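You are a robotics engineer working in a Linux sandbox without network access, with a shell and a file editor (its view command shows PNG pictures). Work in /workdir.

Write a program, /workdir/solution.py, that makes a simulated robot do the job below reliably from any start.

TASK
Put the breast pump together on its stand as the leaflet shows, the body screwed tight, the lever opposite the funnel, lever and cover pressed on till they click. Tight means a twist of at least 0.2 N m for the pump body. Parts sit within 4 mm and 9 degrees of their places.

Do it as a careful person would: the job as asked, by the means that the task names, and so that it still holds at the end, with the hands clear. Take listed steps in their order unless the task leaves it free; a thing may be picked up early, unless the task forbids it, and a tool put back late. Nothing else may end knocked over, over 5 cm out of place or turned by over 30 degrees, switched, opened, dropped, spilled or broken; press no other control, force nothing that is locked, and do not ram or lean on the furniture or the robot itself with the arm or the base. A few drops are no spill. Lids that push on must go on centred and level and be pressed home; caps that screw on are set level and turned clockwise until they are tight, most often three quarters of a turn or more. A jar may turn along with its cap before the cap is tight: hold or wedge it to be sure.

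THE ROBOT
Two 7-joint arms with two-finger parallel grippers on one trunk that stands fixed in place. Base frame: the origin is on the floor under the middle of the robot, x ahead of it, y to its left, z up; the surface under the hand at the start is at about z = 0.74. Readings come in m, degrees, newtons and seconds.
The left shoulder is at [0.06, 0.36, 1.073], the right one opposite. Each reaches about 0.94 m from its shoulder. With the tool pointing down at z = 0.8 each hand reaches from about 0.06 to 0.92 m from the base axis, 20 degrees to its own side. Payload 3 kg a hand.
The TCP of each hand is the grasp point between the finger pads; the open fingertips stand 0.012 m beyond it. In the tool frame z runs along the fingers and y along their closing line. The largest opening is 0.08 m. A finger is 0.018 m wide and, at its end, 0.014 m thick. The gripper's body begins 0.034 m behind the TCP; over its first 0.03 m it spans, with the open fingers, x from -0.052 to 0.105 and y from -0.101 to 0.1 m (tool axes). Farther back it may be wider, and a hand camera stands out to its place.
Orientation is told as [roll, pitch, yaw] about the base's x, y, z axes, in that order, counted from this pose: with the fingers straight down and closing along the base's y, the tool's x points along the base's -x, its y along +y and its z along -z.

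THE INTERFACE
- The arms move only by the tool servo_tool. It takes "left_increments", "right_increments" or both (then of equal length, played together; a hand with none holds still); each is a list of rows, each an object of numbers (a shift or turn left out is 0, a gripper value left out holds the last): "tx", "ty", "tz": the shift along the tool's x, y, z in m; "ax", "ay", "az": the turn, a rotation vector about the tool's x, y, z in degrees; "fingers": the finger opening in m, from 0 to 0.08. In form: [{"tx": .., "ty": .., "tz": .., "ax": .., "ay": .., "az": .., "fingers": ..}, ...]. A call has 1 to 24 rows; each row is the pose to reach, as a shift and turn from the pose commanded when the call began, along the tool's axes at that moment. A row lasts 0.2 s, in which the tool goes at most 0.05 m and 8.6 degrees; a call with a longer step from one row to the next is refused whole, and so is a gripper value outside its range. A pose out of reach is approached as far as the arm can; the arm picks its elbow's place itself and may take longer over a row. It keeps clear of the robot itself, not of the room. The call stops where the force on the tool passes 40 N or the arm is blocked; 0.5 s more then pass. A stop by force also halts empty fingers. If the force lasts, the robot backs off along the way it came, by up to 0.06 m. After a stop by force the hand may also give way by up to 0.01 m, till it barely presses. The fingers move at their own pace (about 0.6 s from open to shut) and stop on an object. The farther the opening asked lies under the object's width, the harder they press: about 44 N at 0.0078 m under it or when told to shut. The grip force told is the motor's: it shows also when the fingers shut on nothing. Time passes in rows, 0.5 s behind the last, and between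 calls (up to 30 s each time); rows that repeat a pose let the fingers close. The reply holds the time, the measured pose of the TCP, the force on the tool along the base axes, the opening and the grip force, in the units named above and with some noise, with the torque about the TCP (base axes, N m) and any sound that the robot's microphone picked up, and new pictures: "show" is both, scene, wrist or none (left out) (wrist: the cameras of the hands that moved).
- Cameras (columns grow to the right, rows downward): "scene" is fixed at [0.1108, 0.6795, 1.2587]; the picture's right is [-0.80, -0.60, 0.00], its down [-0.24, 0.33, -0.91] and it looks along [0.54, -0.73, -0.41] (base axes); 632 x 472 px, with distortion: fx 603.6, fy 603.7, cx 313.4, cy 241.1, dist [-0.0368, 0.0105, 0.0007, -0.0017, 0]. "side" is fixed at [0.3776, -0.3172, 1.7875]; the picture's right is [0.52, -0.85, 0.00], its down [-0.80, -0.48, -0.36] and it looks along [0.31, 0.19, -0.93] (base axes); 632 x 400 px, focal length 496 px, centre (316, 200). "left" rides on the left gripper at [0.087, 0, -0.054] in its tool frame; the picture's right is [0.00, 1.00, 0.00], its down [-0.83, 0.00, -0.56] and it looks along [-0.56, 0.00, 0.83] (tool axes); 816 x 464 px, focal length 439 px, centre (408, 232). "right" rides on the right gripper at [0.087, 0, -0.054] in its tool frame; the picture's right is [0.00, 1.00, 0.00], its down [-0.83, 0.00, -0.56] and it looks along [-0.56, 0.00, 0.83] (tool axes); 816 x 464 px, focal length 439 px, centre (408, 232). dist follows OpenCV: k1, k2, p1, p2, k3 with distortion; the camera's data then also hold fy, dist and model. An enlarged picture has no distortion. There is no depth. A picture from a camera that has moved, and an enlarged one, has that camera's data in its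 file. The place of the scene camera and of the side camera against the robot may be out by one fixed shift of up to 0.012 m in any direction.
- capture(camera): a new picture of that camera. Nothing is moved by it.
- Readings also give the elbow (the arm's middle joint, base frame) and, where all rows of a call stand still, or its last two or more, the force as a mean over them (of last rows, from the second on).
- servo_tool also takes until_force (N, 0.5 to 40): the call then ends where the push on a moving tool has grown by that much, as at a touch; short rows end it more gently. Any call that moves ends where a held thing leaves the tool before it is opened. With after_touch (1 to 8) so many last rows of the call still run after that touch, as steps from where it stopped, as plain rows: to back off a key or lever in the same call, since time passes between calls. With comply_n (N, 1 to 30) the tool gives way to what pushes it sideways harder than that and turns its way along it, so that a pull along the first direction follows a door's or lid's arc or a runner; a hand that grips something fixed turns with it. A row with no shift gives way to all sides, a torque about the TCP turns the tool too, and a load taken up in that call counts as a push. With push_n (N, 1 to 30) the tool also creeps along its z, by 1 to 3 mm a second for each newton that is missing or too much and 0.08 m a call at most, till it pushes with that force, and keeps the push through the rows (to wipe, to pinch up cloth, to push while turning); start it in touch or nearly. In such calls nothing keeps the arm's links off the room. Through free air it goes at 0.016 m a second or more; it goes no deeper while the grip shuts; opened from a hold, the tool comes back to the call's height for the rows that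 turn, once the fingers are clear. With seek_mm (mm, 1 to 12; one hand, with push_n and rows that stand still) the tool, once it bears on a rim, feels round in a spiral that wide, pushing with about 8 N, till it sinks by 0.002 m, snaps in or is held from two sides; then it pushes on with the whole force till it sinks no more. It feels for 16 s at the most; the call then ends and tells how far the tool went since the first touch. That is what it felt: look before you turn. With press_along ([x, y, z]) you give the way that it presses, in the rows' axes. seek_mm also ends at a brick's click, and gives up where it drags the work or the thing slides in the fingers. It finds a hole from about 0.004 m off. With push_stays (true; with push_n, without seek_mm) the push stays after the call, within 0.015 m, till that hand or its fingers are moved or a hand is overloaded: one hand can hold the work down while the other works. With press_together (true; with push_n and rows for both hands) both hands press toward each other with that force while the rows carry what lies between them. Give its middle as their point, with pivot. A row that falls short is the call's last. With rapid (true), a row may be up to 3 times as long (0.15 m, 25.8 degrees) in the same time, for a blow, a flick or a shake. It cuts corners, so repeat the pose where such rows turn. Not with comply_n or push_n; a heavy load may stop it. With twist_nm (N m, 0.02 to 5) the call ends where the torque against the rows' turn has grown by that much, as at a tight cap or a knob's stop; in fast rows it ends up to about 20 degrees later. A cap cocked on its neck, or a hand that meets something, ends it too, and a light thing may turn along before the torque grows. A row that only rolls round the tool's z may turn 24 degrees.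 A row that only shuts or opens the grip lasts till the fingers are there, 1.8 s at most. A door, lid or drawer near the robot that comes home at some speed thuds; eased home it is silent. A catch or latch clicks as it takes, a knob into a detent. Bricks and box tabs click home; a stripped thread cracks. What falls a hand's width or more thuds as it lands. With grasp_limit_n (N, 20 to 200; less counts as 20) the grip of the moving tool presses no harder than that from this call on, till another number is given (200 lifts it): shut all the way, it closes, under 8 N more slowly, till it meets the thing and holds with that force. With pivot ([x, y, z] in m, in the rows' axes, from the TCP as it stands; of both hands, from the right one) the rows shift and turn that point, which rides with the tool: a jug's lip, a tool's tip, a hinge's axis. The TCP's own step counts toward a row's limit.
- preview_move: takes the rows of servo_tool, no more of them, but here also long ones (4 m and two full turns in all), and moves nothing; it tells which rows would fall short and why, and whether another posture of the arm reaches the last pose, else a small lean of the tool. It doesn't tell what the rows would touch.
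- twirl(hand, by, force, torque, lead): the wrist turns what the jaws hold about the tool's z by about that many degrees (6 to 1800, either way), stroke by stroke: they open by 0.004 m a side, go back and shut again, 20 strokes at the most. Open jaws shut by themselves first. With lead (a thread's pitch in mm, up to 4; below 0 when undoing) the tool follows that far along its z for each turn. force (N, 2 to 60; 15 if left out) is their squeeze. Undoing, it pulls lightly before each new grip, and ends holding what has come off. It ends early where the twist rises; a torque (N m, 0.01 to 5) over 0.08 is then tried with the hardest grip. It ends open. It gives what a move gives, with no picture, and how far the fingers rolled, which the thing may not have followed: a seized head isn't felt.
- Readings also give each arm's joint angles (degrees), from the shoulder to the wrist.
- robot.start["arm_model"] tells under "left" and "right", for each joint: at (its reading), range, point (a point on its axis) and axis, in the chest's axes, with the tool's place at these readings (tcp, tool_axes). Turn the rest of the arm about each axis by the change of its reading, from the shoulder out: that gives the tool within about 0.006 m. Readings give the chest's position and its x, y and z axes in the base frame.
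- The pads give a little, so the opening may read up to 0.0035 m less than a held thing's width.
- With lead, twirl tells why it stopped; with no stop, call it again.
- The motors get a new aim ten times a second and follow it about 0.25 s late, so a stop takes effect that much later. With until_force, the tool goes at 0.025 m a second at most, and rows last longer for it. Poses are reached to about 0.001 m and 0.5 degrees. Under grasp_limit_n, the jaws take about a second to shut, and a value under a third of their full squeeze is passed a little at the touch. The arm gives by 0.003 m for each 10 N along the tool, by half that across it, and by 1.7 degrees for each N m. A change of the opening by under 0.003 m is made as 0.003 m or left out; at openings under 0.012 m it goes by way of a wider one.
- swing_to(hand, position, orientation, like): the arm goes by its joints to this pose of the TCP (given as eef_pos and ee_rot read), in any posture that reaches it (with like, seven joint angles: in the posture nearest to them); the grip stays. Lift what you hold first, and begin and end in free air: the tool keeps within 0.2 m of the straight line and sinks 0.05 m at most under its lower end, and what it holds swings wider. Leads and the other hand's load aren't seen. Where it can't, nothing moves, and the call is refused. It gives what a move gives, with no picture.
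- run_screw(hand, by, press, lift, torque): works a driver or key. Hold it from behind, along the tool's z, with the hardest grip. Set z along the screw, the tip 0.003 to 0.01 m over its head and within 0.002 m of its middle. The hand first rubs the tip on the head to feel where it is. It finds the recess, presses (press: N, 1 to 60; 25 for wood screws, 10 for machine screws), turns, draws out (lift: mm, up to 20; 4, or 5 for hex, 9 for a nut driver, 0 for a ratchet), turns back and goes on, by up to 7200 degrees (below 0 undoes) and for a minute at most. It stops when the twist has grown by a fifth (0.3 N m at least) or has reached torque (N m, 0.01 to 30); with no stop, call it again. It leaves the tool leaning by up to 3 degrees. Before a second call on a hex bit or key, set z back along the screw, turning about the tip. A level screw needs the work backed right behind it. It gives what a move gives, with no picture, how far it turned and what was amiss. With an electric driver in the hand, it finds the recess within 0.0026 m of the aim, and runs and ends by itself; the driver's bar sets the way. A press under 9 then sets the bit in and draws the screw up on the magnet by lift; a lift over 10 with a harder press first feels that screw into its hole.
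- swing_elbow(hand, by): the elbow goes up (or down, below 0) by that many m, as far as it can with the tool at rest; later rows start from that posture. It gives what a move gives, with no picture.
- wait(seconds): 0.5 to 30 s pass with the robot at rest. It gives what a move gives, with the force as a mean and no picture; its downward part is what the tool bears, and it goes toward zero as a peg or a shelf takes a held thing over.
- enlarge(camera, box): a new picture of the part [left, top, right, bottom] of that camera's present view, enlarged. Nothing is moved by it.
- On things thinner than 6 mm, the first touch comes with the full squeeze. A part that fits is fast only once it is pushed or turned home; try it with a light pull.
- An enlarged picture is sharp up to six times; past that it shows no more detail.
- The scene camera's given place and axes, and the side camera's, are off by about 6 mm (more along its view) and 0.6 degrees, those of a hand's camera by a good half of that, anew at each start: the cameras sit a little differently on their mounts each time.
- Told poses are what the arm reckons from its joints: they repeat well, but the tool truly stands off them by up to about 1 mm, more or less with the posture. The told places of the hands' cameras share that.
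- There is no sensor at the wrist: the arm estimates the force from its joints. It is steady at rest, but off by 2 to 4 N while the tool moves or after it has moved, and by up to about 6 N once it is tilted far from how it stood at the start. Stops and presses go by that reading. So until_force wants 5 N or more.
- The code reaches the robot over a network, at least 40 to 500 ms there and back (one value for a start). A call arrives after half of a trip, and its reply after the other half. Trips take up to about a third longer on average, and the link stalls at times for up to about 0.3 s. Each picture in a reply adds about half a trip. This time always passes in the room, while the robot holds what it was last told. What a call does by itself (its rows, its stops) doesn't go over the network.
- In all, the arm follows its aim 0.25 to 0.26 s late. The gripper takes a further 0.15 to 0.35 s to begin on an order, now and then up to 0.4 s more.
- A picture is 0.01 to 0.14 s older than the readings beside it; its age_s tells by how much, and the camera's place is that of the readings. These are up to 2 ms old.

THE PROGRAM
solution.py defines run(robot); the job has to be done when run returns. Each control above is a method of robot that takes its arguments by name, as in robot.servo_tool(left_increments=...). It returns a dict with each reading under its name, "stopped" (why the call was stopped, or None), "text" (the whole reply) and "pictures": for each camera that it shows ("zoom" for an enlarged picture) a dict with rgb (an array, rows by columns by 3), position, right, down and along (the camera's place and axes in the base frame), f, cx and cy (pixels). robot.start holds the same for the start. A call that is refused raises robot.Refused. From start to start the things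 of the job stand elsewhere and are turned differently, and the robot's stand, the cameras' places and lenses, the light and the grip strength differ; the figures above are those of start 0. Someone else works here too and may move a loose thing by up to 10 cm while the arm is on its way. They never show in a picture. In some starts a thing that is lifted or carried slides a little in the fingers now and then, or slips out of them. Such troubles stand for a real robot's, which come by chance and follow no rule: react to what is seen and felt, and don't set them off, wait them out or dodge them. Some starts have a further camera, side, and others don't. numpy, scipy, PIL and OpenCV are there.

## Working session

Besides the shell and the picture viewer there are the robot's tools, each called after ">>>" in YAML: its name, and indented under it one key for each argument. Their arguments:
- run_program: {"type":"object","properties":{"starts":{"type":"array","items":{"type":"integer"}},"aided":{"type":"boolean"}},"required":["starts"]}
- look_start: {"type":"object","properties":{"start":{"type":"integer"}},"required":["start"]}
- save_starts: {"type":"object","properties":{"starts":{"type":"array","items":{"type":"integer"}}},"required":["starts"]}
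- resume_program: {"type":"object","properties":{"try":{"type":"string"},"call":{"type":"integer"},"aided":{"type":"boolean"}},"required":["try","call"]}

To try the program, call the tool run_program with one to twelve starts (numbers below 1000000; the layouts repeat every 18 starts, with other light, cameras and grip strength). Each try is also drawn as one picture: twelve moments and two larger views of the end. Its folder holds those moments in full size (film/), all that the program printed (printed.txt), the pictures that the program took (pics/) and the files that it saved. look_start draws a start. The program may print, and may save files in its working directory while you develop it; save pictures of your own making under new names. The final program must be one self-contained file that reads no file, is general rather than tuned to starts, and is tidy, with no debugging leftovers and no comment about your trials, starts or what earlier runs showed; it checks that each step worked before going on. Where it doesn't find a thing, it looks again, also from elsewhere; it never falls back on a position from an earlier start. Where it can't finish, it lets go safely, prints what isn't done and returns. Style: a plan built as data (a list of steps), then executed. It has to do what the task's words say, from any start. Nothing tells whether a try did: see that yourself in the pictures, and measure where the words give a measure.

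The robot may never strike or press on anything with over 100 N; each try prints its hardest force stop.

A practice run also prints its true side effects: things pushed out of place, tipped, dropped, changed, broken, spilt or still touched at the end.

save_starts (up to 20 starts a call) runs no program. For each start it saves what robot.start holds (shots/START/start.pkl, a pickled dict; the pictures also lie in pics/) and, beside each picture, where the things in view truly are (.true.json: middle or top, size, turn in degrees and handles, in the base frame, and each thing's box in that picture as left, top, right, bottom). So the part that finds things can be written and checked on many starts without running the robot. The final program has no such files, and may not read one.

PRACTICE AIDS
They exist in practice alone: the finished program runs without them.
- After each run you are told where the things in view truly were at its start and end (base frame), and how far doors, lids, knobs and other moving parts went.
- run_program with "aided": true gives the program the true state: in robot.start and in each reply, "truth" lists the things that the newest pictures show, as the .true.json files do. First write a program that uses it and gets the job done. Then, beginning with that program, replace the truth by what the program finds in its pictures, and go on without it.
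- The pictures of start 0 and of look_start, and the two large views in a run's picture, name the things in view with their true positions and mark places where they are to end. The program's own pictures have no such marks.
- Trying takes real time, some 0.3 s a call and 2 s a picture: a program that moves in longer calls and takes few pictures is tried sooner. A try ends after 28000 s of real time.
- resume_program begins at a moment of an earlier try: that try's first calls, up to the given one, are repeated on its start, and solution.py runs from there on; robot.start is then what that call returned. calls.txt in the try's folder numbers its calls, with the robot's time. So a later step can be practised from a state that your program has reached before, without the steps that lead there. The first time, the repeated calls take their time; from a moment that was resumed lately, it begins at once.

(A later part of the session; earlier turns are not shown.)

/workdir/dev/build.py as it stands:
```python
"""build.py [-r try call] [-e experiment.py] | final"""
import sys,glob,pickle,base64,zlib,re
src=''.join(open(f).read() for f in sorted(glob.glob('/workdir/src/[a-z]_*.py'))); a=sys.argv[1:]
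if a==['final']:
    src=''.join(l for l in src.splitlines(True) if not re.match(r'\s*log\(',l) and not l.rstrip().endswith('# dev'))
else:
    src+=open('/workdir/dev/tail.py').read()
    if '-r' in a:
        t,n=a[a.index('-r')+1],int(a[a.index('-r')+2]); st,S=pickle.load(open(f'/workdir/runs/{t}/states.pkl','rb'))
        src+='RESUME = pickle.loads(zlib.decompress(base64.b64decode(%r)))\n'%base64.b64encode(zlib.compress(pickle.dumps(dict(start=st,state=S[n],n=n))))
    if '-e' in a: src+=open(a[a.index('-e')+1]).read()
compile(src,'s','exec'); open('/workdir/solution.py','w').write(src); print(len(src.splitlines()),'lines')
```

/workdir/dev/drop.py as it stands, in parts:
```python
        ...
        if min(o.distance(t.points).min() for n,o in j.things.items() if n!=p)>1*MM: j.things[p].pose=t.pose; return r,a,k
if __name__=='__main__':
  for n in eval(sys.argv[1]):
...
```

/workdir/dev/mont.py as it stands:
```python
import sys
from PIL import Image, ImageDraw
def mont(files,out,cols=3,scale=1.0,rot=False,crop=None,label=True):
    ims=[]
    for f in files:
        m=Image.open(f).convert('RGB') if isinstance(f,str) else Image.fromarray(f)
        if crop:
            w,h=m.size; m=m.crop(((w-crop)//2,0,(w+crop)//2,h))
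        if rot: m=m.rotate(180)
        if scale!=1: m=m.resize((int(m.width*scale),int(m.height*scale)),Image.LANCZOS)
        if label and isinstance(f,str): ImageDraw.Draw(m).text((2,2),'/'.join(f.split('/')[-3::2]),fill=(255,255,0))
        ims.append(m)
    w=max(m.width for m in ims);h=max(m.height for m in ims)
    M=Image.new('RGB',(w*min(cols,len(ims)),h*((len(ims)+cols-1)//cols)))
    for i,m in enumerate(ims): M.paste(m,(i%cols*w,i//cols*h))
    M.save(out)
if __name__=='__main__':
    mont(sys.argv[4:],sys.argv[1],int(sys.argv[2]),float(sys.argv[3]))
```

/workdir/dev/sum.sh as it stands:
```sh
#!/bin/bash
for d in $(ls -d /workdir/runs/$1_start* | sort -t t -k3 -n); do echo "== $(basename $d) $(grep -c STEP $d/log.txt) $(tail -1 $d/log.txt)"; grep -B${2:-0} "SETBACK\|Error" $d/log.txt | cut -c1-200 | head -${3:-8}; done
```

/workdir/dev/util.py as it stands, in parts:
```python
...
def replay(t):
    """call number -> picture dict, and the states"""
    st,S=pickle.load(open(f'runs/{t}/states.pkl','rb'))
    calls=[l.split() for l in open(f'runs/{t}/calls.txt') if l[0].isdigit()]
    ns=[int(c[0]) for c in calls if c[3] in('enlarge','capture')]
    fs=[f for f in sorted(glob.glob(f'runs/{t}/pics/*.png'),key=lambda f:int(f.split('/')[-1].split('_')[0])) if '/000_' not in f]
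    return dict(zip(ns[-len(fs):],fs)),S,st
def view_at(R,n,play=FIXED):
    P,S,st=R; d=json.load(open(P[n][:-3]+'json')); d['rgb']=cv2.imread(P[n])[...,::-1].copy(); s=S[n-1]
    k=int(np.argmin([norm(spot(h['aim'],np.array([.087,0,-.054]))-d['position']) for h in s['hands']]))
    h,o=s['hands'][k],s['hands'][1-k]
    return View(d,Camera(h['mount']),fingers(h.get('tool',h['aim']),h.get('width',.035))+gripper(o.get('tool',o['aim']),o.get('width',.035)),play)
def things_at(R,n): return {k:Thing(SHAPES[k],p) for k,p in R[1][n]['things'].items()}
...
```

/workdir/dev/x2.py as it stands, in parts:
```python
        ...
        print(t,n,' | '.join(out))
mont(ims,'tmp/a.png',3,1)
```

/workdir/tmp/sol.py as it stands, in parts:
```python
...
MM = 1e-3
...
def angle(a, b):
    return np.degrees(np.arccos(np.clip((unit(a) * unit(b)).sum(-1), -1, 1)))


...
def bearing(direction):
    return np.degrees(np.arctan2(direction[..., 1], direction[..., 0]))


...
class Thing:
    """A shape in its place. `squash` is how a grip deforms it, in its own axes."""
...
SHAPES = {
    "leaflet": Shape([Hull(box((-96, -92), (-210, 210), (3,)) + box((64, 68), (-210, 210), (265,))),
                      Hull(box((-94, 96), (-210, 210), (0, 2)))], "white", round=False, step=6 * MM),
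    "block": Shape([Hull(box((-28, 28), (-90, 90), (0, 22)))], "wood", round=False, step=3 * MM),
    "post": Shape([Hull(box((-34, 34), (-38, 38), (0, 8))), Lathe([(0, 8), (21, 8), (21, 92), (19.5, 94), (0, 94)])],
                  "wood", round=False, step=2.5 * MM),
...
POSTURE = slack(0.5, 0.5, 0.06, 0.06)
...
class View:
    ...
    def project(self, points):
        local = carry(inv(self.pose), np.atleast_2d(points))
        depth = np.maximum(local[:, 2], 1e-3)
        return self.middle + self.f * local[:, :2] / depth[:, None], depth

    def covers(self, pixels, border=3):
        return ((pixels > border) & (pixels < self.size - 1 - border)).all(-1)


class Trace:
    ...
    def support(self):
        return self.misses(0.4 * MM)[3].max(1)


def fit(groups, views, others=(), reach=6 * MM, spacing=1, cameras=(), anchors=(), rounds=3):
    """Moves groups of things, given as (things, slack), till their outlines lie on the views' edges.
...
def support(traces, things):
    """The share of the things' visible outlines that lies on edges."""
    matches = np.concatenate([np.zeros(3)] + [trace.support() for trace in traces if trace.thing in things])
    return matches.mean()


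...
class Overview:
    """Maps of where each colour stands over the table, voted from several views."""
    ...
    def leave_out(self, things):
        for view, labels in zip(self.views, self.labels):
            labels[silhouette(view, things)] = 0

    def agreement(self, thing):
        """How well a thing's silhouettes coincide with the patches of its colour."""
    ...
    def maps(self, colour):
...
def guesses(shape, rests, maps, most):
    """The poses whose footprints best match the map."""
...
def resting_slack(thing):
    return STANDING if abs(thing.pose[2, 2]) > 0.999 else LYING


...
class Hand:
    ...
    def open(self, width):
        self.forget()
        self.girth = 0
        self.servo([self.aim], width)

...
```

>>> resume_program:
  try: "025_start11"
  call: 572
  aided: true

```text
start 11: the program ran to its end; ended at 922 s after 55 calls; force stops 0; side effects: none; picture: runs/027_start11/film.png
truly, at the start (base frame, m): pump stand middle [0.738, 0.095, 0.763], turned 86.0 degrees; collecting bottle middle [0.733, -0.019, 0.787], turned 59.0 degrees; pump valve middle [0.571, 0.258, 0.752], turned -47.0 degrees; pump diaphragm middle [0.465, -0.04, 0.752], turned -20.0 degrees; pump stem middle [0.664, -0.253, 0.763], turned -74.0 degrees; pump funnel middle [0.751, 0.252, 0.769], turned -34.0 degrees; funnel cushion middle [0.565, -0.048, 0.762], turned 46.0 degrees; pump body middle [0.899, 0.395, 0.76], turned 115.0 degrees; pump lever middle [0.853, -0.254, 0.761], turned -42.0 degrees; funnel cover middle [0.707, 0.496, 0.752], turned 141.0 degrees; lever post middle [0.74, -0.22, 0.787], turned -90.0 degrees; funnel block middle [0.66, 0.325, 0.751], turned -90.0 degrees
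truly, at the end (base frame, m): pump stand middle [0.518, 0.11, 0.763], turned 66.0 degrees; collecting bottle middle [0.518, 0.11, 0.799], turned 123.0 degrees; pump valve middle [0.518, 0.11, 0.846], turned -12.0 degrees; pump diaphragm middle [0.518, 0.11, 0.909], turned 29.0 degrees; pump stem middle [0.517, 0.109, 0.924], turned -83.0 degrees; pump funnel middle [0.568, 0.147, 0.909], turned -4.0 degrees; funnel cushion middle [0.572, 0.151, 0.913], turned 115.0 degrees; pump body middle [0.532, 0.121, 0.873], turned -143.0 degrees; pump lever middle [0.501, 0.097, 0.878], turned -143.0 degrees; funnel cover middle [0.59, 0.164, 0.931], turned 123.0 degrees
```

```bash
cd /workdir && cut -c1-260 runs/027_start11/log.txt
```

```text
#578 834s push -1.05 0 give 0.228 [-0.58 0.03 -1.03] 20.1
#579 836s push -1.12 3.59 give -0.361 [-0.22 0.47 -1.13] 20.1
#580 837s push 2.46 4.18 give 2.04 [-0.5 -0 2.5] 20.1
#581 839s push 7.79 4.17 give 5.06 [-0.9 -0.5 7.8] 20.1
#582 840s push 9.51 4.18 give 6.44 [-1.2 -0.8 9.6] 20.1
#583 841s push 11.2 4.18 give 7.26 [-1.4 -1 11.3] 20.1
#585 844s watch left 0.577 [0.52 0.3 1.08] [0 -20.7 -60]
#589 848s review cover 0.798 0.649 [0.12 0.18 0.27] 1 v589.jpg
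#590 848s TRUTH (funnel [568 147 909] -4 52) (cover [590 164 931] 123 52)
#590 848s 0.635
#591 848s TRUTH (stand [518 110 763] 66 0) (bottle [518 110 799] 123 0) (body [532 121 873] -143 0) (cover [590 164 931] 123 52)
#625 897s find ((leaflet (0.699 0.883) True))
#625 897s find ((block (0.656 0.966) True) (post (0.485 0.975) True) (stand (0.459 0.901) True))
#625 897s find ()
#625 897s find ()
#625 897s survey leaflet(990 79 873 0) block(661 326 751 0) post(741 -220 787 0) stand(520 110 764 0) bottle(518 109 799 1) valve(518 108 846 1) body(532 120 873 1) diaphragm(518 110 909 0) stem(519 110 925 0) lever(501 96 878 1) funnel(568 147 909 51) cushion
#625 897s (stand bottle valve body diaphragm stem lever funnel cushion cover)
#627 922s TRUTH (stand [518 110 763] 66 0) (bottle [518 110 799] 123 0) (body [532 121 873] -143 0) (cover [590 164 931] 123 52)
#627 922s END real 1.03e+03 cpu 10.5
```

```bash
cd /workdir && python3 dev/build.py && df -h . | tail -1 && du -sh runs
```

```text
2094 lines
/dev/vda        252G  3.1G   79G   4% /
1.6G	runs
```

>>> run_program:
  starts: [22,24,25,26,27,28,30,31,32,33,34,35]

```text
start 22: the program ran to its end; ended at 840 s after 586 calls; force stops 0; side effects: none; picture: runs/028_start22/film.png
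truly, at the start (base frame, m): pump stand middle [0.7, 0.1, 0.763], turned -90.0 degrees; collecting bottle middle [0.804, -0.067, 0.787], turned -112.0 degrees; pump valve middle [0.598, 0.014, 0.752], turned -170.0 degrees; pump diaphragm middle [0.693, -0.046, 0.752], turned -139.0 degrees; pump stem middle [0.521, -0.101, 0.763], turned -27.0 degrees; pump funnel middle [0.512, 0.175, 0.769], turned 134.0 degrees; funnel cushion middle [0.825, 0.099, 0.762], turned 129.0 degrees; pump body middle [0.812, 0.292, 0.76], turned -10.0 degrees; pump lever middle [0.49, -0.001, 0.761], turned -116.0 degrees; funnel cover middle [0.811, 0.413, 0.752], turned 79.0 degrees; funnel block middle [0.66, 0.325, 0.751], turned -90.0 degrees; lever post middle [0.74, -0.22, 0.787], turned -90.0 degrees
truly, at the end (base frame, m): pump stand middle [0.613, 0.123, 0.763], turned -113.0 degrees; collecting bottle middle [0.613, 0.123, 0.799], turned 68.0 degrees; pump valve middle [0.613, 0.122, 0.846], turned -24.0 degrees; pump diaphragm middle [0.614, 0.122, 0.909], turned -140.0 degrees; pump stem middle [0.614, 0.122, 0.924], turned 3.0 degrees; pump funnel middle [0.552, 0.113, 0.909], turned -160.0 degrees; funnel cushion middle [0.546, 0.112, 0.913], turned 98.0 degrees; pump body middle [0.595, 0.12, 0.873], turned 9.0 degrees; pump lever middle [0.633, 0.125, 0.878], turned 8.0 degrees; funnel cover middle [0.524, 0.108, 0.932], turned 104.0 degrees
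The pump is put together.

start 24: the program ran to its end; ended at 1240 s after 844 calls; force stops 1, the hardest at 40 N; side effects: none; picture: runs/028_start24/film.png
truly, at the start (base frame, m): pump stand middle [0.729, 0.176, 0.763], turned 59.0 degrees; collecting bottle middle [0.546, 0.054, 0.787], turned -53.0 degrees; pump valve middle [0.552, 0.175, 0.752], turned 171.0 degrees; pump diaphragm middle [0.666, 0.055, 0.752], turned 10.0 degrees; pump stem middle [0.771, 0.004, 0.763], turned -156.0 degrees; pump funnel middle [0.653, 0.539, 0.769], turned 141.0 degrees; funnel cushion middle [0.547, 0.243, 0.762], turned -174.0 degrees; pump body middle [0.709, 0.32, 0.78], turned -76.0 degrees; pump lever middle [0.723, -0.178, 0.76], turned 54.0 degrees; funnel cover middle [0.711, 0.433, 0.752], turned -4.0 degrees; lever post middle [0.67, -0.232, 0.787], turned -63.0 degrees; funnel block middle [0.61, 0.375, 0.751], turned -90.0 degrees
truly, at the end (base frame, m): pump stand middle [0.51, -0.111, 0.763], turned -3.0 degrees; collecting bottle middle [0.51, -0.111, 0.799], turned 111.0 degrees; pump valve middle [0.511, -0.111, 0.846], turned -23.0 degrees; pump diaphragm middle [0.51, -0.111, 0.909], turned -20.0 degrees; pump stem middle [0.51, -0.112, 0.924], turned 145.0 degrees; pump funnel middle [0.453, -0.137, 0.909], turned 25.0 degrees; funnel cushion middle [0.448, -0.139, 0.912], turned 114.0 degrees; pump body middle [0.494, -0.118, 0.873], turned 25.0 degrees; pump lever middle [0.529, -0.102, 0.878], turned 25.0 degrees; funnel cover middle [0.57, 0.09, 0.752], turned -33.0 degrees; funnel block middle [0.61, 0.375, 0.751], turned -90.0 degrees
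Setback: the body isn't where it was
Setback: the right arm was stopped: out of reach
Setback: the right arm was stopped: out of reach
Setback: there is no room to hold the bottle
Setback: there is no room to hold the bottle
Setback: the pump isn't where it was
Setback: no clear way for the right arm
Setback: there is no room to hold the bottle
Setback: there is no room to hold the bottle
Setback: there is no room to hold the bottle
Setback: there is no room to hold the bottle
Not done: insert cover, straighten cover

start 25: the program ran to its end; ended at 1586 s after 817 calls; force stops 0; side effects: none; picture: runs/028_start25/film.png
truly, at the start (base frame, m): pump stand middle [0.59, 0.153, 0.763], turned 79.0 degrees; collecting bottle middle [0.454, 0.072, 0.787], turned 113.0 degrees; pump valve middle [0.376, 0.002, 0.752], turned 85.0 degrees; pump diaphragm middle [0.81, 0.036, 0.752], turned 97.0 degrees; pump stem middle [0.549, 0.026, 0.763], turned 58.0 degrees; pump funnel middle [0.58, 0.532, 0.769], turned 71.0 degrees; funnel cushion middle [0.762, 0.283, 0.762], turned -63.0 degrees; pump body middle [0.776, 0.191, 0.76], turned -99.0 degrees; pump lever middle [0.804, -0.165, 0.761], turned 109.0 degrees; funnel cover middle [0.704, 0.426, 0.752], turned 28.0 degrees; lever post middle [0.69, -0.17, 0.787], turned -90.0 degrees; funnel block middle [0.61, 0.375, 0.751], turned -90.0 degrees
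truly, at the end (base frame, m): pump stand middle [0.5, -0.13, 0.763], turned 66.0 degrees; collecting bottle middle [0.499, -0.131, 0.799], turned 178.0 degrees; pump valve middle [0.5, -0.131, 0.846], turned 172.0 degrees; pump diaphragm middle [0.499, -0.131, 0.909], turned 48.0 degrees; pump stem middle [0.5, -0.131, 0.924], turned 37.0 degrees; pump funnel middle [0.58, 0.532, 0.769], turned 71.0 degrees; funnel cushion middle [0.762, 0.283, 0.762], turned -63.0 degrees; pump body middle [0.481, -0.133, 0.873], turned 5.0 degrees; pump lever middle [0.641, -0.057, 0.787], turned -150.0 degrees; funnel cover middle [0.704, 0.426, 0.752], turned 28.0 degrees; funnel block middle [0.61, 0.375, 0.751], turned -90.0 degrees
Setback: the stand has slipped out of the fingers
Setback: the lever has slipped out of the fingers
Setback: the lever has slipped out of the fingers
Setback: the lever isn't on the pump
Setback: the lever isn't on the pump
Setback: the lever isn't on the pump
Setback: the lever isn't on the pump
Setback: the lever isn't on the pump
Setback: the lever isn't on the pump
Not done: insert lever, insert funnel, insert cushion, insert cover, straighten cover

start 26: the program ran to its end; ended at 1370 s after 812 calls; force stops 0; side effects: none; picture: runs/028_start26/film.png
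truly, at the start (base frame, m): pump stand middle [0.485, 0.046, 0.763], turned -122.0 degrees; collecting bottle middle [0.752, 0.029, 0.787], turned 60.0 degrees; pump valve middle [0.599, -0.154, 0.752], turned 116.0 degrees; pump diaphragm middle [0.659, -0.064, 0.752], turned 172.0 degrees; pump stem middle [0.798, -0.094, 0.763], turned 21.0 degrees; pump funnel middle [0.465, 0.242, 0.769], turned -68.0 degrees; funnel cushion middle [0.768, 0.406, 0.762], turned -160.0 degrees; pump body middle [0.741, 0.282, 0.76], turned 96.0 degrees; pump lever middle [0.754, -0.304, 0.761], turned 155.0 degrees; funnel cover middle [0.644, 0.135, 0.752], turned 179.0 degrees; lever post middle [0.69, -0.22, 0.787], turned -90.0 degrees; funnel block middle [0.61, 0.325, 0.751], turned -90.0 degrees
truly, at the end (base frame, m): pump stand middle [0.485, 0.046, 0.763], turned -123.0 degrees; collecting bottle middle [0.485, 0.046, 0.799], turned 9.0 degrees; pump valve middle [0.485, 0.046, 0.846], turned 58.0 degrees; pump diaphragm middle [0.485, 0.046, 0.909], turned -147.0 degrees; pump stem middle [0.485, 0.047, 0.924], turned 61.0 degrees; pump funnel middle [0.456, 0.193, 0.76], turned -33.0 degrees; funnel cushion middle [0.768, 0.406, 0.762], turned -160.0 degrees; pump body middle [0.496, 0.061, 0.873], turned -124.0 degrees; pump lever middle [0.474, 0.029, 0.878], turned -124.0 degrees; funnel cover middle [0.644, 0.135, 0.752], turned 179.0 degrees; funnel block middle [0.61, 0.325, 0.751], turned -90.0 degrees
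Setback: the funnel has slipped out of the fingers
Setback: the funnel isn't on the pump
Setback: the funnel isn't on the pump
Setback: the funnel isn't on the pump
Setback: the funnel isn't on the pump
Setback: the funnel isn't on the pump
Setback: the funnel isn't on the pump
Setback: the funnel isn't on the pump
Not done: insert funnel, insert cushion, insert cover, straighten cover

start 27: the program ran to its end; ended at 785 s after 514 calls; force stops 0; side effects: none; picture: runs/028_start27/film.png
truly, at the start (base frame, m): pump stand middle [0.732, -0.067, 0.763], turned 179.0 degrees; collecting bottle middle [0.884, -0.283, 0.787], turned -29.0 degrees; pump valve middle [0.668, 0.1, 0.752], turned 164.0 degrees; pump diaphragm middle [0.585, 0.185, 0.752], turned -40.0 degrees; pump stem middle [0.608, 0.024, 0.763], turned -20.0 degrees; pump funnel middle [0.791, 0.318, 0.769], turned 30.0 degrees; funnel cushion middle [0.478, 0.167, 0.762], turned 96.0 degrees; pump body middle [0.938, 0.34, 0.76], turned 163.0 degrees; pump lever middle [0.588, -0.198, 0.761], turned 110.0 degrees; funnel cover middle [0.745, 0.159, 0.752], turned 175.0 degrees; lever post middle [0.74, -0.22, 0.787], turned -90.0 degrees; funnel block middle [0.66, 0.325, 0.751], turned -90.0 degrees
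truly, at the end (base frame, m): pump stand middle [0.45, -0.02, 0.763], turned -144.0 degrees; collecting bottle middle [0.451, -0.019, 0.799], turned -148.0 degrees; pump valve middle [0.45, -0.018, 0.846], turned -81.0 degrees; pump diaphragm middle [0.451, -0.02, 0.909], turned -91.0 degrees; pump stem middle [0.451, -0.02, 0.924], turned -65.0 degrees; pump funnel middle [0.487, 0.031, 0.909], turned 38.0 degrees; funnel cushion middle [0.491, 0.036, 0.913], turned 138.0 degrees; pump body middle [0.461, -0.005, 0.873], turned -126.0 degrees; pump lever middle [0.439, -0.036, 0.878], turned -126.0 degrees; funnel cover middle [0.503, 0.053, 0.932], turned -134.0 degrees
The pump is put together.

start 28: the program ran to its end; ended at 806 s after 559 calls; force stops 0; side effects: none; picture: runs/028_start28/film.png
truly, at the start (base frame, m): pump stand middle [0.601, 0.091, 0.763], turned -91.0 degrees; collecting bottle middle [0.5, -0.166, 0.787], turned -172.0 degrees; pump valve middle [0.516, -0.043, 0.752], turned 58.0 degrees; pump diaphragm middle [0.615, -0.066, 0.752], turned -117.0 degrees; pump stem middle [0.638, -0.225, 0.763], turned 29.0 degrees; pump funnel middle [0.751, 0.355, 0.769], turned 90.0 degrees; funnel cushion middle [0.762, 0.271, 0.762], turned -154.0 degrees; pump body middle [0.764, 0.087, 0.76], turned -154.0 degrees; pump lever middle [0.721, -0.213, 0.76], turned -167.0 degrees; funnel cover middle [0.417, 0.173, 0.752], turned 3.0 degrees; funnel block middle [0.61, 0.275, 0.751], turned -90.0 degrees; lever post middle [0.747, -0.283, 0.787], turned -61.0 degrees
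truly, at the end (base frame, m): pump stand middle [0.588, 0.075, 0.763], turned -91.0 degrees; collecting bottle middle [0.589, 0.074, 0.799], turned -24.0 degrees; pump valve middle [0.589, 0.074, 0.846], turned -168.0 degrees; pump diaphragm middle [0.589, 0.075, 0.909], turned -127.0 degrees; pump stem middle [0.589, 0.075, 0.924], turned 89.0 degrees; pump funnel middle [0.539, 0.038, 0.909], turned -15.0 degrees; funnel cushion middle [0.534, 0.034, 0.913], turned 121.0 degrees; pump body middle [0.574, 0.064, 0.873], turned 36.0 degrees; pump lever middle [0.605, 0.087, 0.878], turned 36.0 degrees; funnel cover middle [0.517, 0.021, 0.932], turned -56.0 degrees
Setback: there is no room to hold the bottle
The pump is put together.

start 30: the program ran to its end; ended at 661 s after 501 calls; force stops 1, the hardest at 40 N; side effects: none; picture: runs/028_start30/film.png
truly, at the start (base frame, m): pump stand middle [0.681, 0.137, 0.763], turned 168.0 degrees; collecting bottle middle [0.686, -0.019, 0.787], turned -150.0 degrees; pump valve middle [0.697, 0.303, 0.752], turned -52.0 degrees; pump diaphragm middle [0.53, -0.052, 0.752], turned 70.0 degrees; pump stem middle [0.607, -0.216, 0.763], turned 88.0 degrees; pump funnel middle [0.442, 0.347, 0.769], turned -131.0 degrees; funnel cushion middle [0.769, 0.279, 0.762], turned 113.0 degrees; pump body middle [0.488, 0.041, 0.76], turned 9.0 degrees; pump lever middle [0.845, -0.143, 0.761], turned 178.0 degrees; funnel cover middle [0.621, 0.496, 0.752], turned 61.0 degrees; funnel block middle [0.61, 0.325, 0.751], turned -90.0 degrees; lever post middle [0.69, -0.22, 0.787], turned -90.0 degrees; leaflet middle [0.959, 0.165, 0.873], turned -92.0 degrees
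truly, at the end (base frame, m): pump stand middle [0.378, -0.132, 0.763], turned 123.0 degrees; collecting bottle middle [0.377, -0.133, 0.799], turned -95.0 degrees; pump valve middle [0.377, -0.133, 0.846], turned -46.0 degrees; pump diaphragm middle [0.377, -0.133, 0.909], turned 67.0 degrees; pump stem middle [0.376, -0.133, 0.924], turned 54.0 degrees; pump funnel middle [0.434, -0.107, 0.909], turned -115.0 degrees; funnel cushion middle [0.439, -0.104, 0.913], turned 100.0 degrees; pump body middle [0.394, -0.125, 0.873], turned -156.0 degrees; pump lever middle [0.358, -0.141, 0.878], turned -157.0 degrees; funnel cover middle [0.459, -0.095, 0.931], turned 37.0 degrees; funnel block middle [0.61, 0.325, 0.751], turned -90.0 degrees
The pump is put together.

start 31: the program ran to its end; ended at 1260 s after 805 calls; force stops 0; side effects: none; picture: runs/028_start31/film.png
truly, at the start (base frame, m): pump stand middle [0.673, 0.063, 0.763], turned -180.0 degrees; collecting bottle middle [0.544, -0.076, 0.787], turned 177.0 degrees; pump valve middle [0.636, 0.248, 0.752], turned 60.0 degrees; pump diaphragm middle [0.585, 0.181, 0.752], turned -89.0 degrees; pump stem middle [0.525, 0.081, 0.763], turned 100.0 degrees; pump funnel middle [0.816, 0.578, 0.769], turned 112.0 degrees; funnel cushion middle [0.439, 0.194, 0.762], turned 48.0 degrees; pump body middle [0.748, 0.272, 0.76], turned -11.0 degrees; pump lever middle [0.713, -0.171, 0.76], turned 4.0 degrees; funnel cover middle [0.76, 0.474, 0.752], turned -120.0 degrees; lever post middle [0.69, -0.07, 0.787], turned -90.0 degrees; funnel block middle [0.61, 0.475, 0.751], turned -90.0 degrees
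truly, at the end (base frame, m): pump stand middle [0.38, 0.002, 0.763], turned 157.0 degrees; collecting bottle middle [0.379, 0.002, 0.799], turned -18.0 degrees; pump valve middle [0.379, 0.002, 0.846], turned -169.0 degrees; pump diaphragm middle [0.585, 0.181, 0.752], turned -89.0 degrees; pump stem middle [0.525, 0.081, 0.763], turned 100.0 degrees; pump funnel middle [0.816, 0.578, 0.769], turned 112.0 degrees; funnel cushion middle [0.439, 0.194, 0.762], turned 48.0 degrees; pump body middle [0.366, -0.011, 0.873], turned 45.0 degrees; pump lever middle [0.713, -0.171, 0.76], turned 4.0 degrees; funnel cover middle [0.76, 0.474, 0.752], turned -120.0 degrees; funnel block middle [0.61, 0.475, 0.751], turned -90.0 degrees
Setback: the bottle isn't where it was
Setback: there is no room to hold the bottle
Setback: no clear way for the right arm
Setback: the body hasn't gone down its thread
Setback: the body hasn't gone down its thread
Setback: the body hasn't gone down its thread
Setback: there is no room to hold the bottle
Setback: the body hasn't gone down its thread
Setback: there is no room to hold the bottle
Not done: screw body, face body, insert diaphragm, insert stem, insert lever, insert funnel, insert cushion, insert cover, straighten cover

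start 32: the program ran to its end; ended at 773 s after 549 calls; force stops 0; side effects: none; picture: runs/028_start32/film.png
truly, at the start (base frame, m): pump stand middle [0.748, -0.083, 0.763], turned 104.0 degrees; collecting bottle middle [0.58, -0.013, 0.787], turned -83.0 degrees; pump valve middle [0.792, 0.046, 0.752], turned -7.0 degrees; pump diaphragm middle [0.453, 0.004, 0.752], turned 3.0 degrees; pump stem middle [0.452, -0.138, 0.763], turned -9.0 degrees; pump funnel middle [0.455, 0.379, 0.769], turned 1.0 degrees; funnel cushion middle [0.412, 0.131, 0.762], turned -56.0 degrees; pump body middle [0.617, 0.114, 0.76], turned 30.0 degrees; pump lever middle [0.881, -0.259, 0.761], turned 166.0 degrees; funnel cover middle [0.758, 0.294, 0.752], turned -48.0 degrees; lever post middle [0.69, -0.27, 0.787], turned -90.0 degrees; funnel block middle [0.61, 0.275, 0.751], turned -90.0 degrees
truly, at the end (base frame, m): pump stand middle [0.578, -0.139, 0.763], turned 127.0 degrees; collecting bottle middle [0.578, -0.139, 0.799], turned 170.0 degrees; pump valve middle [0.579, -0.138, 0.846], turned -145.0 degrees; pump diaphragm middle [0.578, -0.139, 0.909], turned -18.0 degrees; pump stem middle [0.578, -0.139, 0.924], turned -35.0 degrees; pump funnel middle [0.588, -0.077, 0.909], turned 10.0 degrees; funnel cushion middle [0.589, -0.071, 0.912], turned 9.0 degrees; pump body middle [0.581, -0.121, 0.873], turned -99.0 degrees; pump lever middle [0.575, -0.159, 0.878], turned -99.0 degrees; funnel cover middle [0.592, -0.049, 0.931], turned -25.0 degrees
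The pump is put together.

start 33: the program ran to its end; ended at 1073 s after 751 calls; force stops 0; side effects: none; picture: runs/028_start33/film.png
truly, at the start (base frame, m): pump stand middle [0.687, -0.054, 0.763], turned -152.0 degrees; collecting bottle middle [0.5, -0.259, 0.787], turned 24.0 degrees; pump valve middle [0.506, -0.08, 0.752], turned 74.0 degrees; pump diaphragm middle [0.462, -0.014, 0.752], turned 25.0 degrees; pump stem middle [0.692, -0.179, 0.763], turned -75.0 degrees; pump funnel middle [0.488, 0.101, 0.769], turned 149.0 degrees; funnel cushion middle [0.71, 0.205, 0.762], turned -59.0 degrees; pump body middle [0.737, 0.096, 0.76], turned 101.0 degrees; pump lever middle [0.827, -0.339, 0.761], turned 137.0 degrees; funnel cover middle [0.773, 0.335, 0.752], turned -59.0 degrees; lever post middle [0.69, -0.32, 0.787], turned -90.0 degrees; funnel block middle [0.61, 0.225, 0.751], turned -90.0 degrees
truly, at the end (base frame, m): pump stand middle [0.651, -0.039, 0.763], turned -144.0 degrees; collecting bottle middle [0.652, -0.039, 0.799], turned 139.0 degrees; pump valve middle [0.652, -0.039, 0.846], turned -154.0 degrees; pump diaphragm middle [0.651, -0.039, 0.909], turned -23.0 degrees; pump stem middle [0.651, -0.039, 0.924], turned -84.0 degrees; pump funnel middle [0.593, -0.061, 0.909], turned 119.0 degrees; funnel cushion middle [0.588, -0.063, 0.913], turned -145.0 degrees; pump body middle [0.635, -0.045, 0.873], turned 20.0 degrees; pump lever middle [0.671, -0.032, 0.878], turned 20.0 degrees; funnel cover middle [0.773, 0.335, 0.752], turned -59.0 degrees
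Setback: the cushion doesn't sit right
Setback: the cushion can't be reached
Setback: the cushion can't be reached
Setback: the cushion can't be reached
Setback: the cushion can't be reached
Setback: the cushion can't be reached
Setback: the cushion can't be reached
Setback: the cushion can't be reached
Not done: insert cushion, insert cover, straighten cover

start 34: the program ran to its end; ended at 894 s after 511 calls; force stops 0; side effects: none; picture: runs/028_start34/film.png
truly, at the start (base frame, m): pump stand middle [0.761, -0.072, 0.763], turned 145.0 degrees; collecting bottle middle [0.614, -0.285, 0.787], turned 13.0 degrees; pump valve middle [0.623, 0.033, 0.752], turned -104.0 degrees; pump diaphragm middle [0.487, -0.072, 0.752], turned -18.0 degrees; pump stem middle [0.604, -0.128, 0.763], turned -83.0 degrees; pump funnel middle [0.528, 0.09, 0.769], turned 100.0 degrees; funnel cushion middle [0.562, 0.191, 0.762], turned 152.0 degrees; pump body middle [0.861, 0.343, 0.76], turned 162.0 degrees; pump lever middle [0.742, -0.374, 0.761], turned -7.0 degrees; funnel cover middle [0.799, 0.095, 0.752], turned -49.0 degrees; funnel block middle [0.66, 0.275, 0.751], turned -90.0 degrees; lever post middle [0.74, -0.27, 0.787], turned -90.0 degrees; leaflet middle [1.001, 0.053, 0.873], turned -91.0 degrees
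truly, at the end (base frame, m): pump stand middle [0.41, 0.029, 0.763], turned 153.0 degrees; collecting bottle middle [0.63, -0.273, 0.767], turned -3.0 degrees; pump valve middle [0.623, 0.033, 0.752], turned -104.0 degrees; pump diaphragm middle [0.487, -0.072, 0.752], turned -18.0 degrees; pump stem middle [0.604, -0.128, 0.763], turned -83.0 degrees; pump funnel middle [0.528, 0.09, 0.769], turned 100.0 degrees; funnel cushion middle [0.562, 0.191, 0.762], turned 152.0 degrees; pump body middle [0.861, 0.343, 0.76], turned 162.0 degrees; pump lever middle [0.742, -0.374, 0.761], turned -7.0 degrees; funnel cover middle [0.799, 0.095, 0.752], turned -49.0 degrees
Setback: the bottle has slipped out of the fingers
Setback: the bottle isn't on the pump
Setback: the bottle isn't on the pump
Setback: the bottle isn't on the pump
Setback: the bottle isn't on the pump
Setback: the bottle isn't on the pump
Setback: the bottle isn't on the pump
Setback: the bottle isn't on the pump
Not done: insert bottle, insert valve, insert body, screw body, face body, insert diaphragm, insert stem, insert lever, insert funnel, insert cushion, insert cover, straighten cover

start 35: the program ran to its end; ended at 816 s after 574 calls; force stops 0; side effects: pump funnel is still touched; picture: runs/028_start35/film.png
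truly, at the start (base frame, m): pump stand middle [0.629, 0.116, 0.763], turned 104.0 degrees; collecting bottle middle [0.64, -0.012, 0.787], turned 143.0 degrees; pump valve middle [0.506, 0.024, 0.752], turned 88.0 degrees; pump diaphragm middle [0.766, 0.0, 0.752], turned -116.0 degrees; pump stem middle [0.614, -0.104, 0.763], turned -114.0 degrees; pump funnel middle [0.512, 0.413, 0.769], turned -135.0 degrees; funnel cushion middle [0.625, 0.231, 0.762], turned 11.0 degrees; pump body middle [0.777, 0.271, 0.76], turned -41.0 degrees; pump lever middle [0.804, -0.127, 0.761], turned -95.0 degrees; funnel cover middle [0.783, 0.432, 0.752], turned -159.0 degrees; lever post middle [0.69, -0.17, 0.787], turned -90.0 degrees; funnel block middle [0.61, 0.375, 0.751], turned -90.0 degrees; leaflet middle [0.945, 0.225, 0.873], turned -89.0 degrees
truly, at the end (base frame, m): pump stand middle [0.441, -0.13, 0.763], turned 49.0 degrees; collecting bottle middle [0.442, -0.131, 0.799], turned -129.0 degrees; pump valve middle [0.441, -0.131, 0.846], turned 178.0 degrees; pump diaphragm middle [0.442, -0.131, 0.909], turned -167.0 degrees; pump stem middle [0.442, -0.131, 0.924], turned -158.0 degrees; pump funnel middle [0.316, -0.182, 1.004], turned 114.0 degrees; funnel cushion middle [0.625, 0.231, 0.762], turned 11.0 degrees; pump body middle [0.425, -0.137, 0.873], turned 21.0 degrees; pump lever middle [0.461, -0.124, 0.878], turned 19.0 degrees; funnel cover middle [0.783, 0.432, 0.752], turned -159.0 degrees
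Setback: the right hand met something on its way to a part
Setback: the right hand met something on its way to a part
Setback: the left arm was stopped: out of reach
Setback: the right arm was stopped: out of reach
Setback: the left arm was stopped: out of reach
Setback: the left arm was stopped: out of reach
Setback: the left arm was stopped: out of reach
Setback: the left arm was stopped: out of reach
Not done: insert funnel, insert cushion, insert cover, straighten cover
```

```bash
cd /workdir && dev/sum.sh 028 | grep -v '^--'
```

```text
== 028_start22 13 #586 840s END real 1.35e+03 cpu 91.4
== 028_start24 22 #844 1240s END real 1.78e+03 cpu 161
#123 160s SETBACK the body isn't where it was
#460 656s SETBACK the right arm was stopped: out of reach
#474 676s SETBACK the right arm was stopped: out of reach
#596 859s SETBACK there is no room to hold the bottle
== 028_start25 17 #817 1586s END real 1.72e+03 cpu 300
#48 90s SETBACK the stand has slipped out of the fingers
#389 675s SETBACK the lever has slipped out of the fingers
#443 771s SETBACK the lever has slipped out of the fingers
#507 906s SETBACK the lever isn't on the pump
== 028_start26 17 #812 1370s END real 1.55e+03 cpu 226
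#380 604s SETBACK the funnel has slipped out of the fingers
#442 712s SETBACK the funnel isn't on the pump
#502 818s SETBACK the funnel isn't on the pump
#562 928s SETBACK the funnel isn't on the pump
== 028_start27 13 #514 785s END real 1.28e+03 cpu 89.6
== 028_start28 14 #559 806s END real 1.28e+03 cpu 111
#224 325s SETBACK there is no room to hold the bottle
== 028_start30 13 #501 661s END real 1.17e+03 cpu 99.6
== 028_start31 13 #805 1260s END real 1.48e+03 cpu 137
#60 91s SETBACK the bottle isn't where it was
#266 402s SETBACK there is no room to hold the bottle
#346 532s SETBACK no clear way for the right arm
#420 649s SETBACK the body hasn't gone down its thread
== 028_start32 13 #549 773s END real 1.31e+03 cpu 109
== 028_start33 18 #751 1073s END real 1.51e+03 cpu 146
#489 700s SETBACK the cushion doesn't sit right
#525 745s SETBACK the cushion can't be reached
#561 795s SETBACK the cushion can't be reached
#597 846s SETBACK the cushion can't be reached
== 028_start34 9 #511 894s END real 995 cpu 267
#67 94s SETBACK the bottle has slipped out of the fingers
#129 207s SETBACK the bottle isn't on the pump
#191 320s SETBACK the bottle isn't on the pump
#253 433s SETBACK the bottle isn't on the pump
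== 028_start35 16 #574 816s END real 1.11e+03 cpu 91.8
#393 564s SETBACK the right hand met something on its way to a part
#408 585s SETBACK the right hand met something on its way to a part
#415 594s SETBACK the left arm was stopped: out of reach
#429 615s SETBACK the right arm was stopped: out of reach
```

```bash
cd /workdir && cat > dev/t20.py <<'E'
from util import *
pal=np.array([(0,0,0),(60,90,160),(255,255,255),(160,60,200),(255,255,0),(0,200,100),(255,100,150),(200,130,50)],np.uint8)
def survey_views(t,a,b):
    R=replay(t); calls={int(l.split()[0]):l.split()[3] for l in open(f'runs/{t}/calls.txt') if l[0].isdigit()}
    return R,[view_at(R,n,POSTURE) for n in R[0] if a<n<b and calls[n]=='capture']
CASES=[('028_start34',67,125,'bottle',(.63,-.273,.767)),('028_start26',380,438,'funnel',(.456,.193,.76)),('028_start25',443,503,'lever',(.641,-.057,.787))]
if __name__=='__main__':
  ims=[]
  for t,a,b,name,c in CASES:
    R,views=survey_views(t,a,b); th=things_at(R,b-2); th.pop(name,None); print(len(views),list(th))
    ov=Overview(views); ov.leave_out(th.values()); sh=SHAPES[name]
    print(name,[round(angle(r[:3,2],Z)) for r in sh.rests])
    best=[]
    for p in guesses(sh,sh.rests,ov.maps(sh.colour),len(sh.rests)):
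        g=Thing(sh,p); c0=g.centre; tr=fit([([g],resting_slack(g))],views,th.values(),10*MM,spacing=2); print(c0*1000,g.centre*1000,round(angle(p[:3,2],Z)),round(bearing(p[:3,2])),support(tr,[g]),ov.agreement(g))
    k=0
    for v,l in zip(views,ov.labels):
        px=v.project(np.array(c))[0][0]
        if v.covers(px,30) and k<4:
            k+=1; ims+=[cv2.resize(cv2.getRectSubPix(np.ascontiguousarray(i),(170,170),tuple(map(float,px))),(200,200)) for i in (v.picture['rgb'],pal[l])]
    ims+=[ims[0]*0]*(2*(4-k))
  mont(ims,'tmp/a.png',8,1)
E
rm -f tmp/a.png; python3 dev/t20.py
```

```text
16 ['leaflet', 'block', 'stand', 'post', 'cushion', 'stem', 'body', 'lever', 'cover', 'diaphragm', 'valve', 'funnel']
bottle [0, 90, 180]
[ 633. -246.  787.] [ 632.2  -250.45  787.16] 0 0 0.13475908877935758 0.5877403068159751
[ 633. -246.  787.] [ 631.47 -245.76  786.73] 180 0 0.12317334071868699 0.520598271781606
[ 630. -294.  787.] [ 631.43 -289.71  787.06] 0 0 0.12107687987913059 0.641366813750019
16 ['leaflet', 'block', 'stand', 'post', 'cushion', 'body', 'diaphragm', 'cover', 'stem', 'lever', 'valve', 'bottle']
funnel [0, 69, 180]
[450.  186.  769.5] [449.72 186.04 769.43] 0 0 0.08944678866877262 0.4691186481773335
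[450.  186.  769.5] [451.15 185.67 769.51] 180 0 0.11654155218105855 0.5833618589791292
[435.   183.   760.24] [434.81 180.05 760.82] 69 0 0.12221895701589797 0.6109837041610621
16 ['leaflet', 'block', 'post', 'cushion', 'diaphragm', 'stem', 'valve', 'body', 'cover', 'bottle', 'funnel', 'stand']
lever [42, 42, 93, 93, 180]
[651.   -51.   787.75] [648.09 -50.91 788.35] 180 -150 0.23228649617149918 0.6286536659377928
[639.   -66.   751.76] [635.75 -67.08 750.36] 42 50 0.19064810171072225 0.4750747691624548
[630.   -54.   751.76] [630.73 -55.06 751.09] 42 10 0.1707524692951157 0.491654630946822
[672.   -21.   787.75] [673.07 -20.87 788.23] 180 75 0.21240618478671403 0.5637384820312823
[687.   -42.   787.75] [688.36 -41.44 788.4 ] 180 0 0.19738078583403018 0.48940415775285645
```

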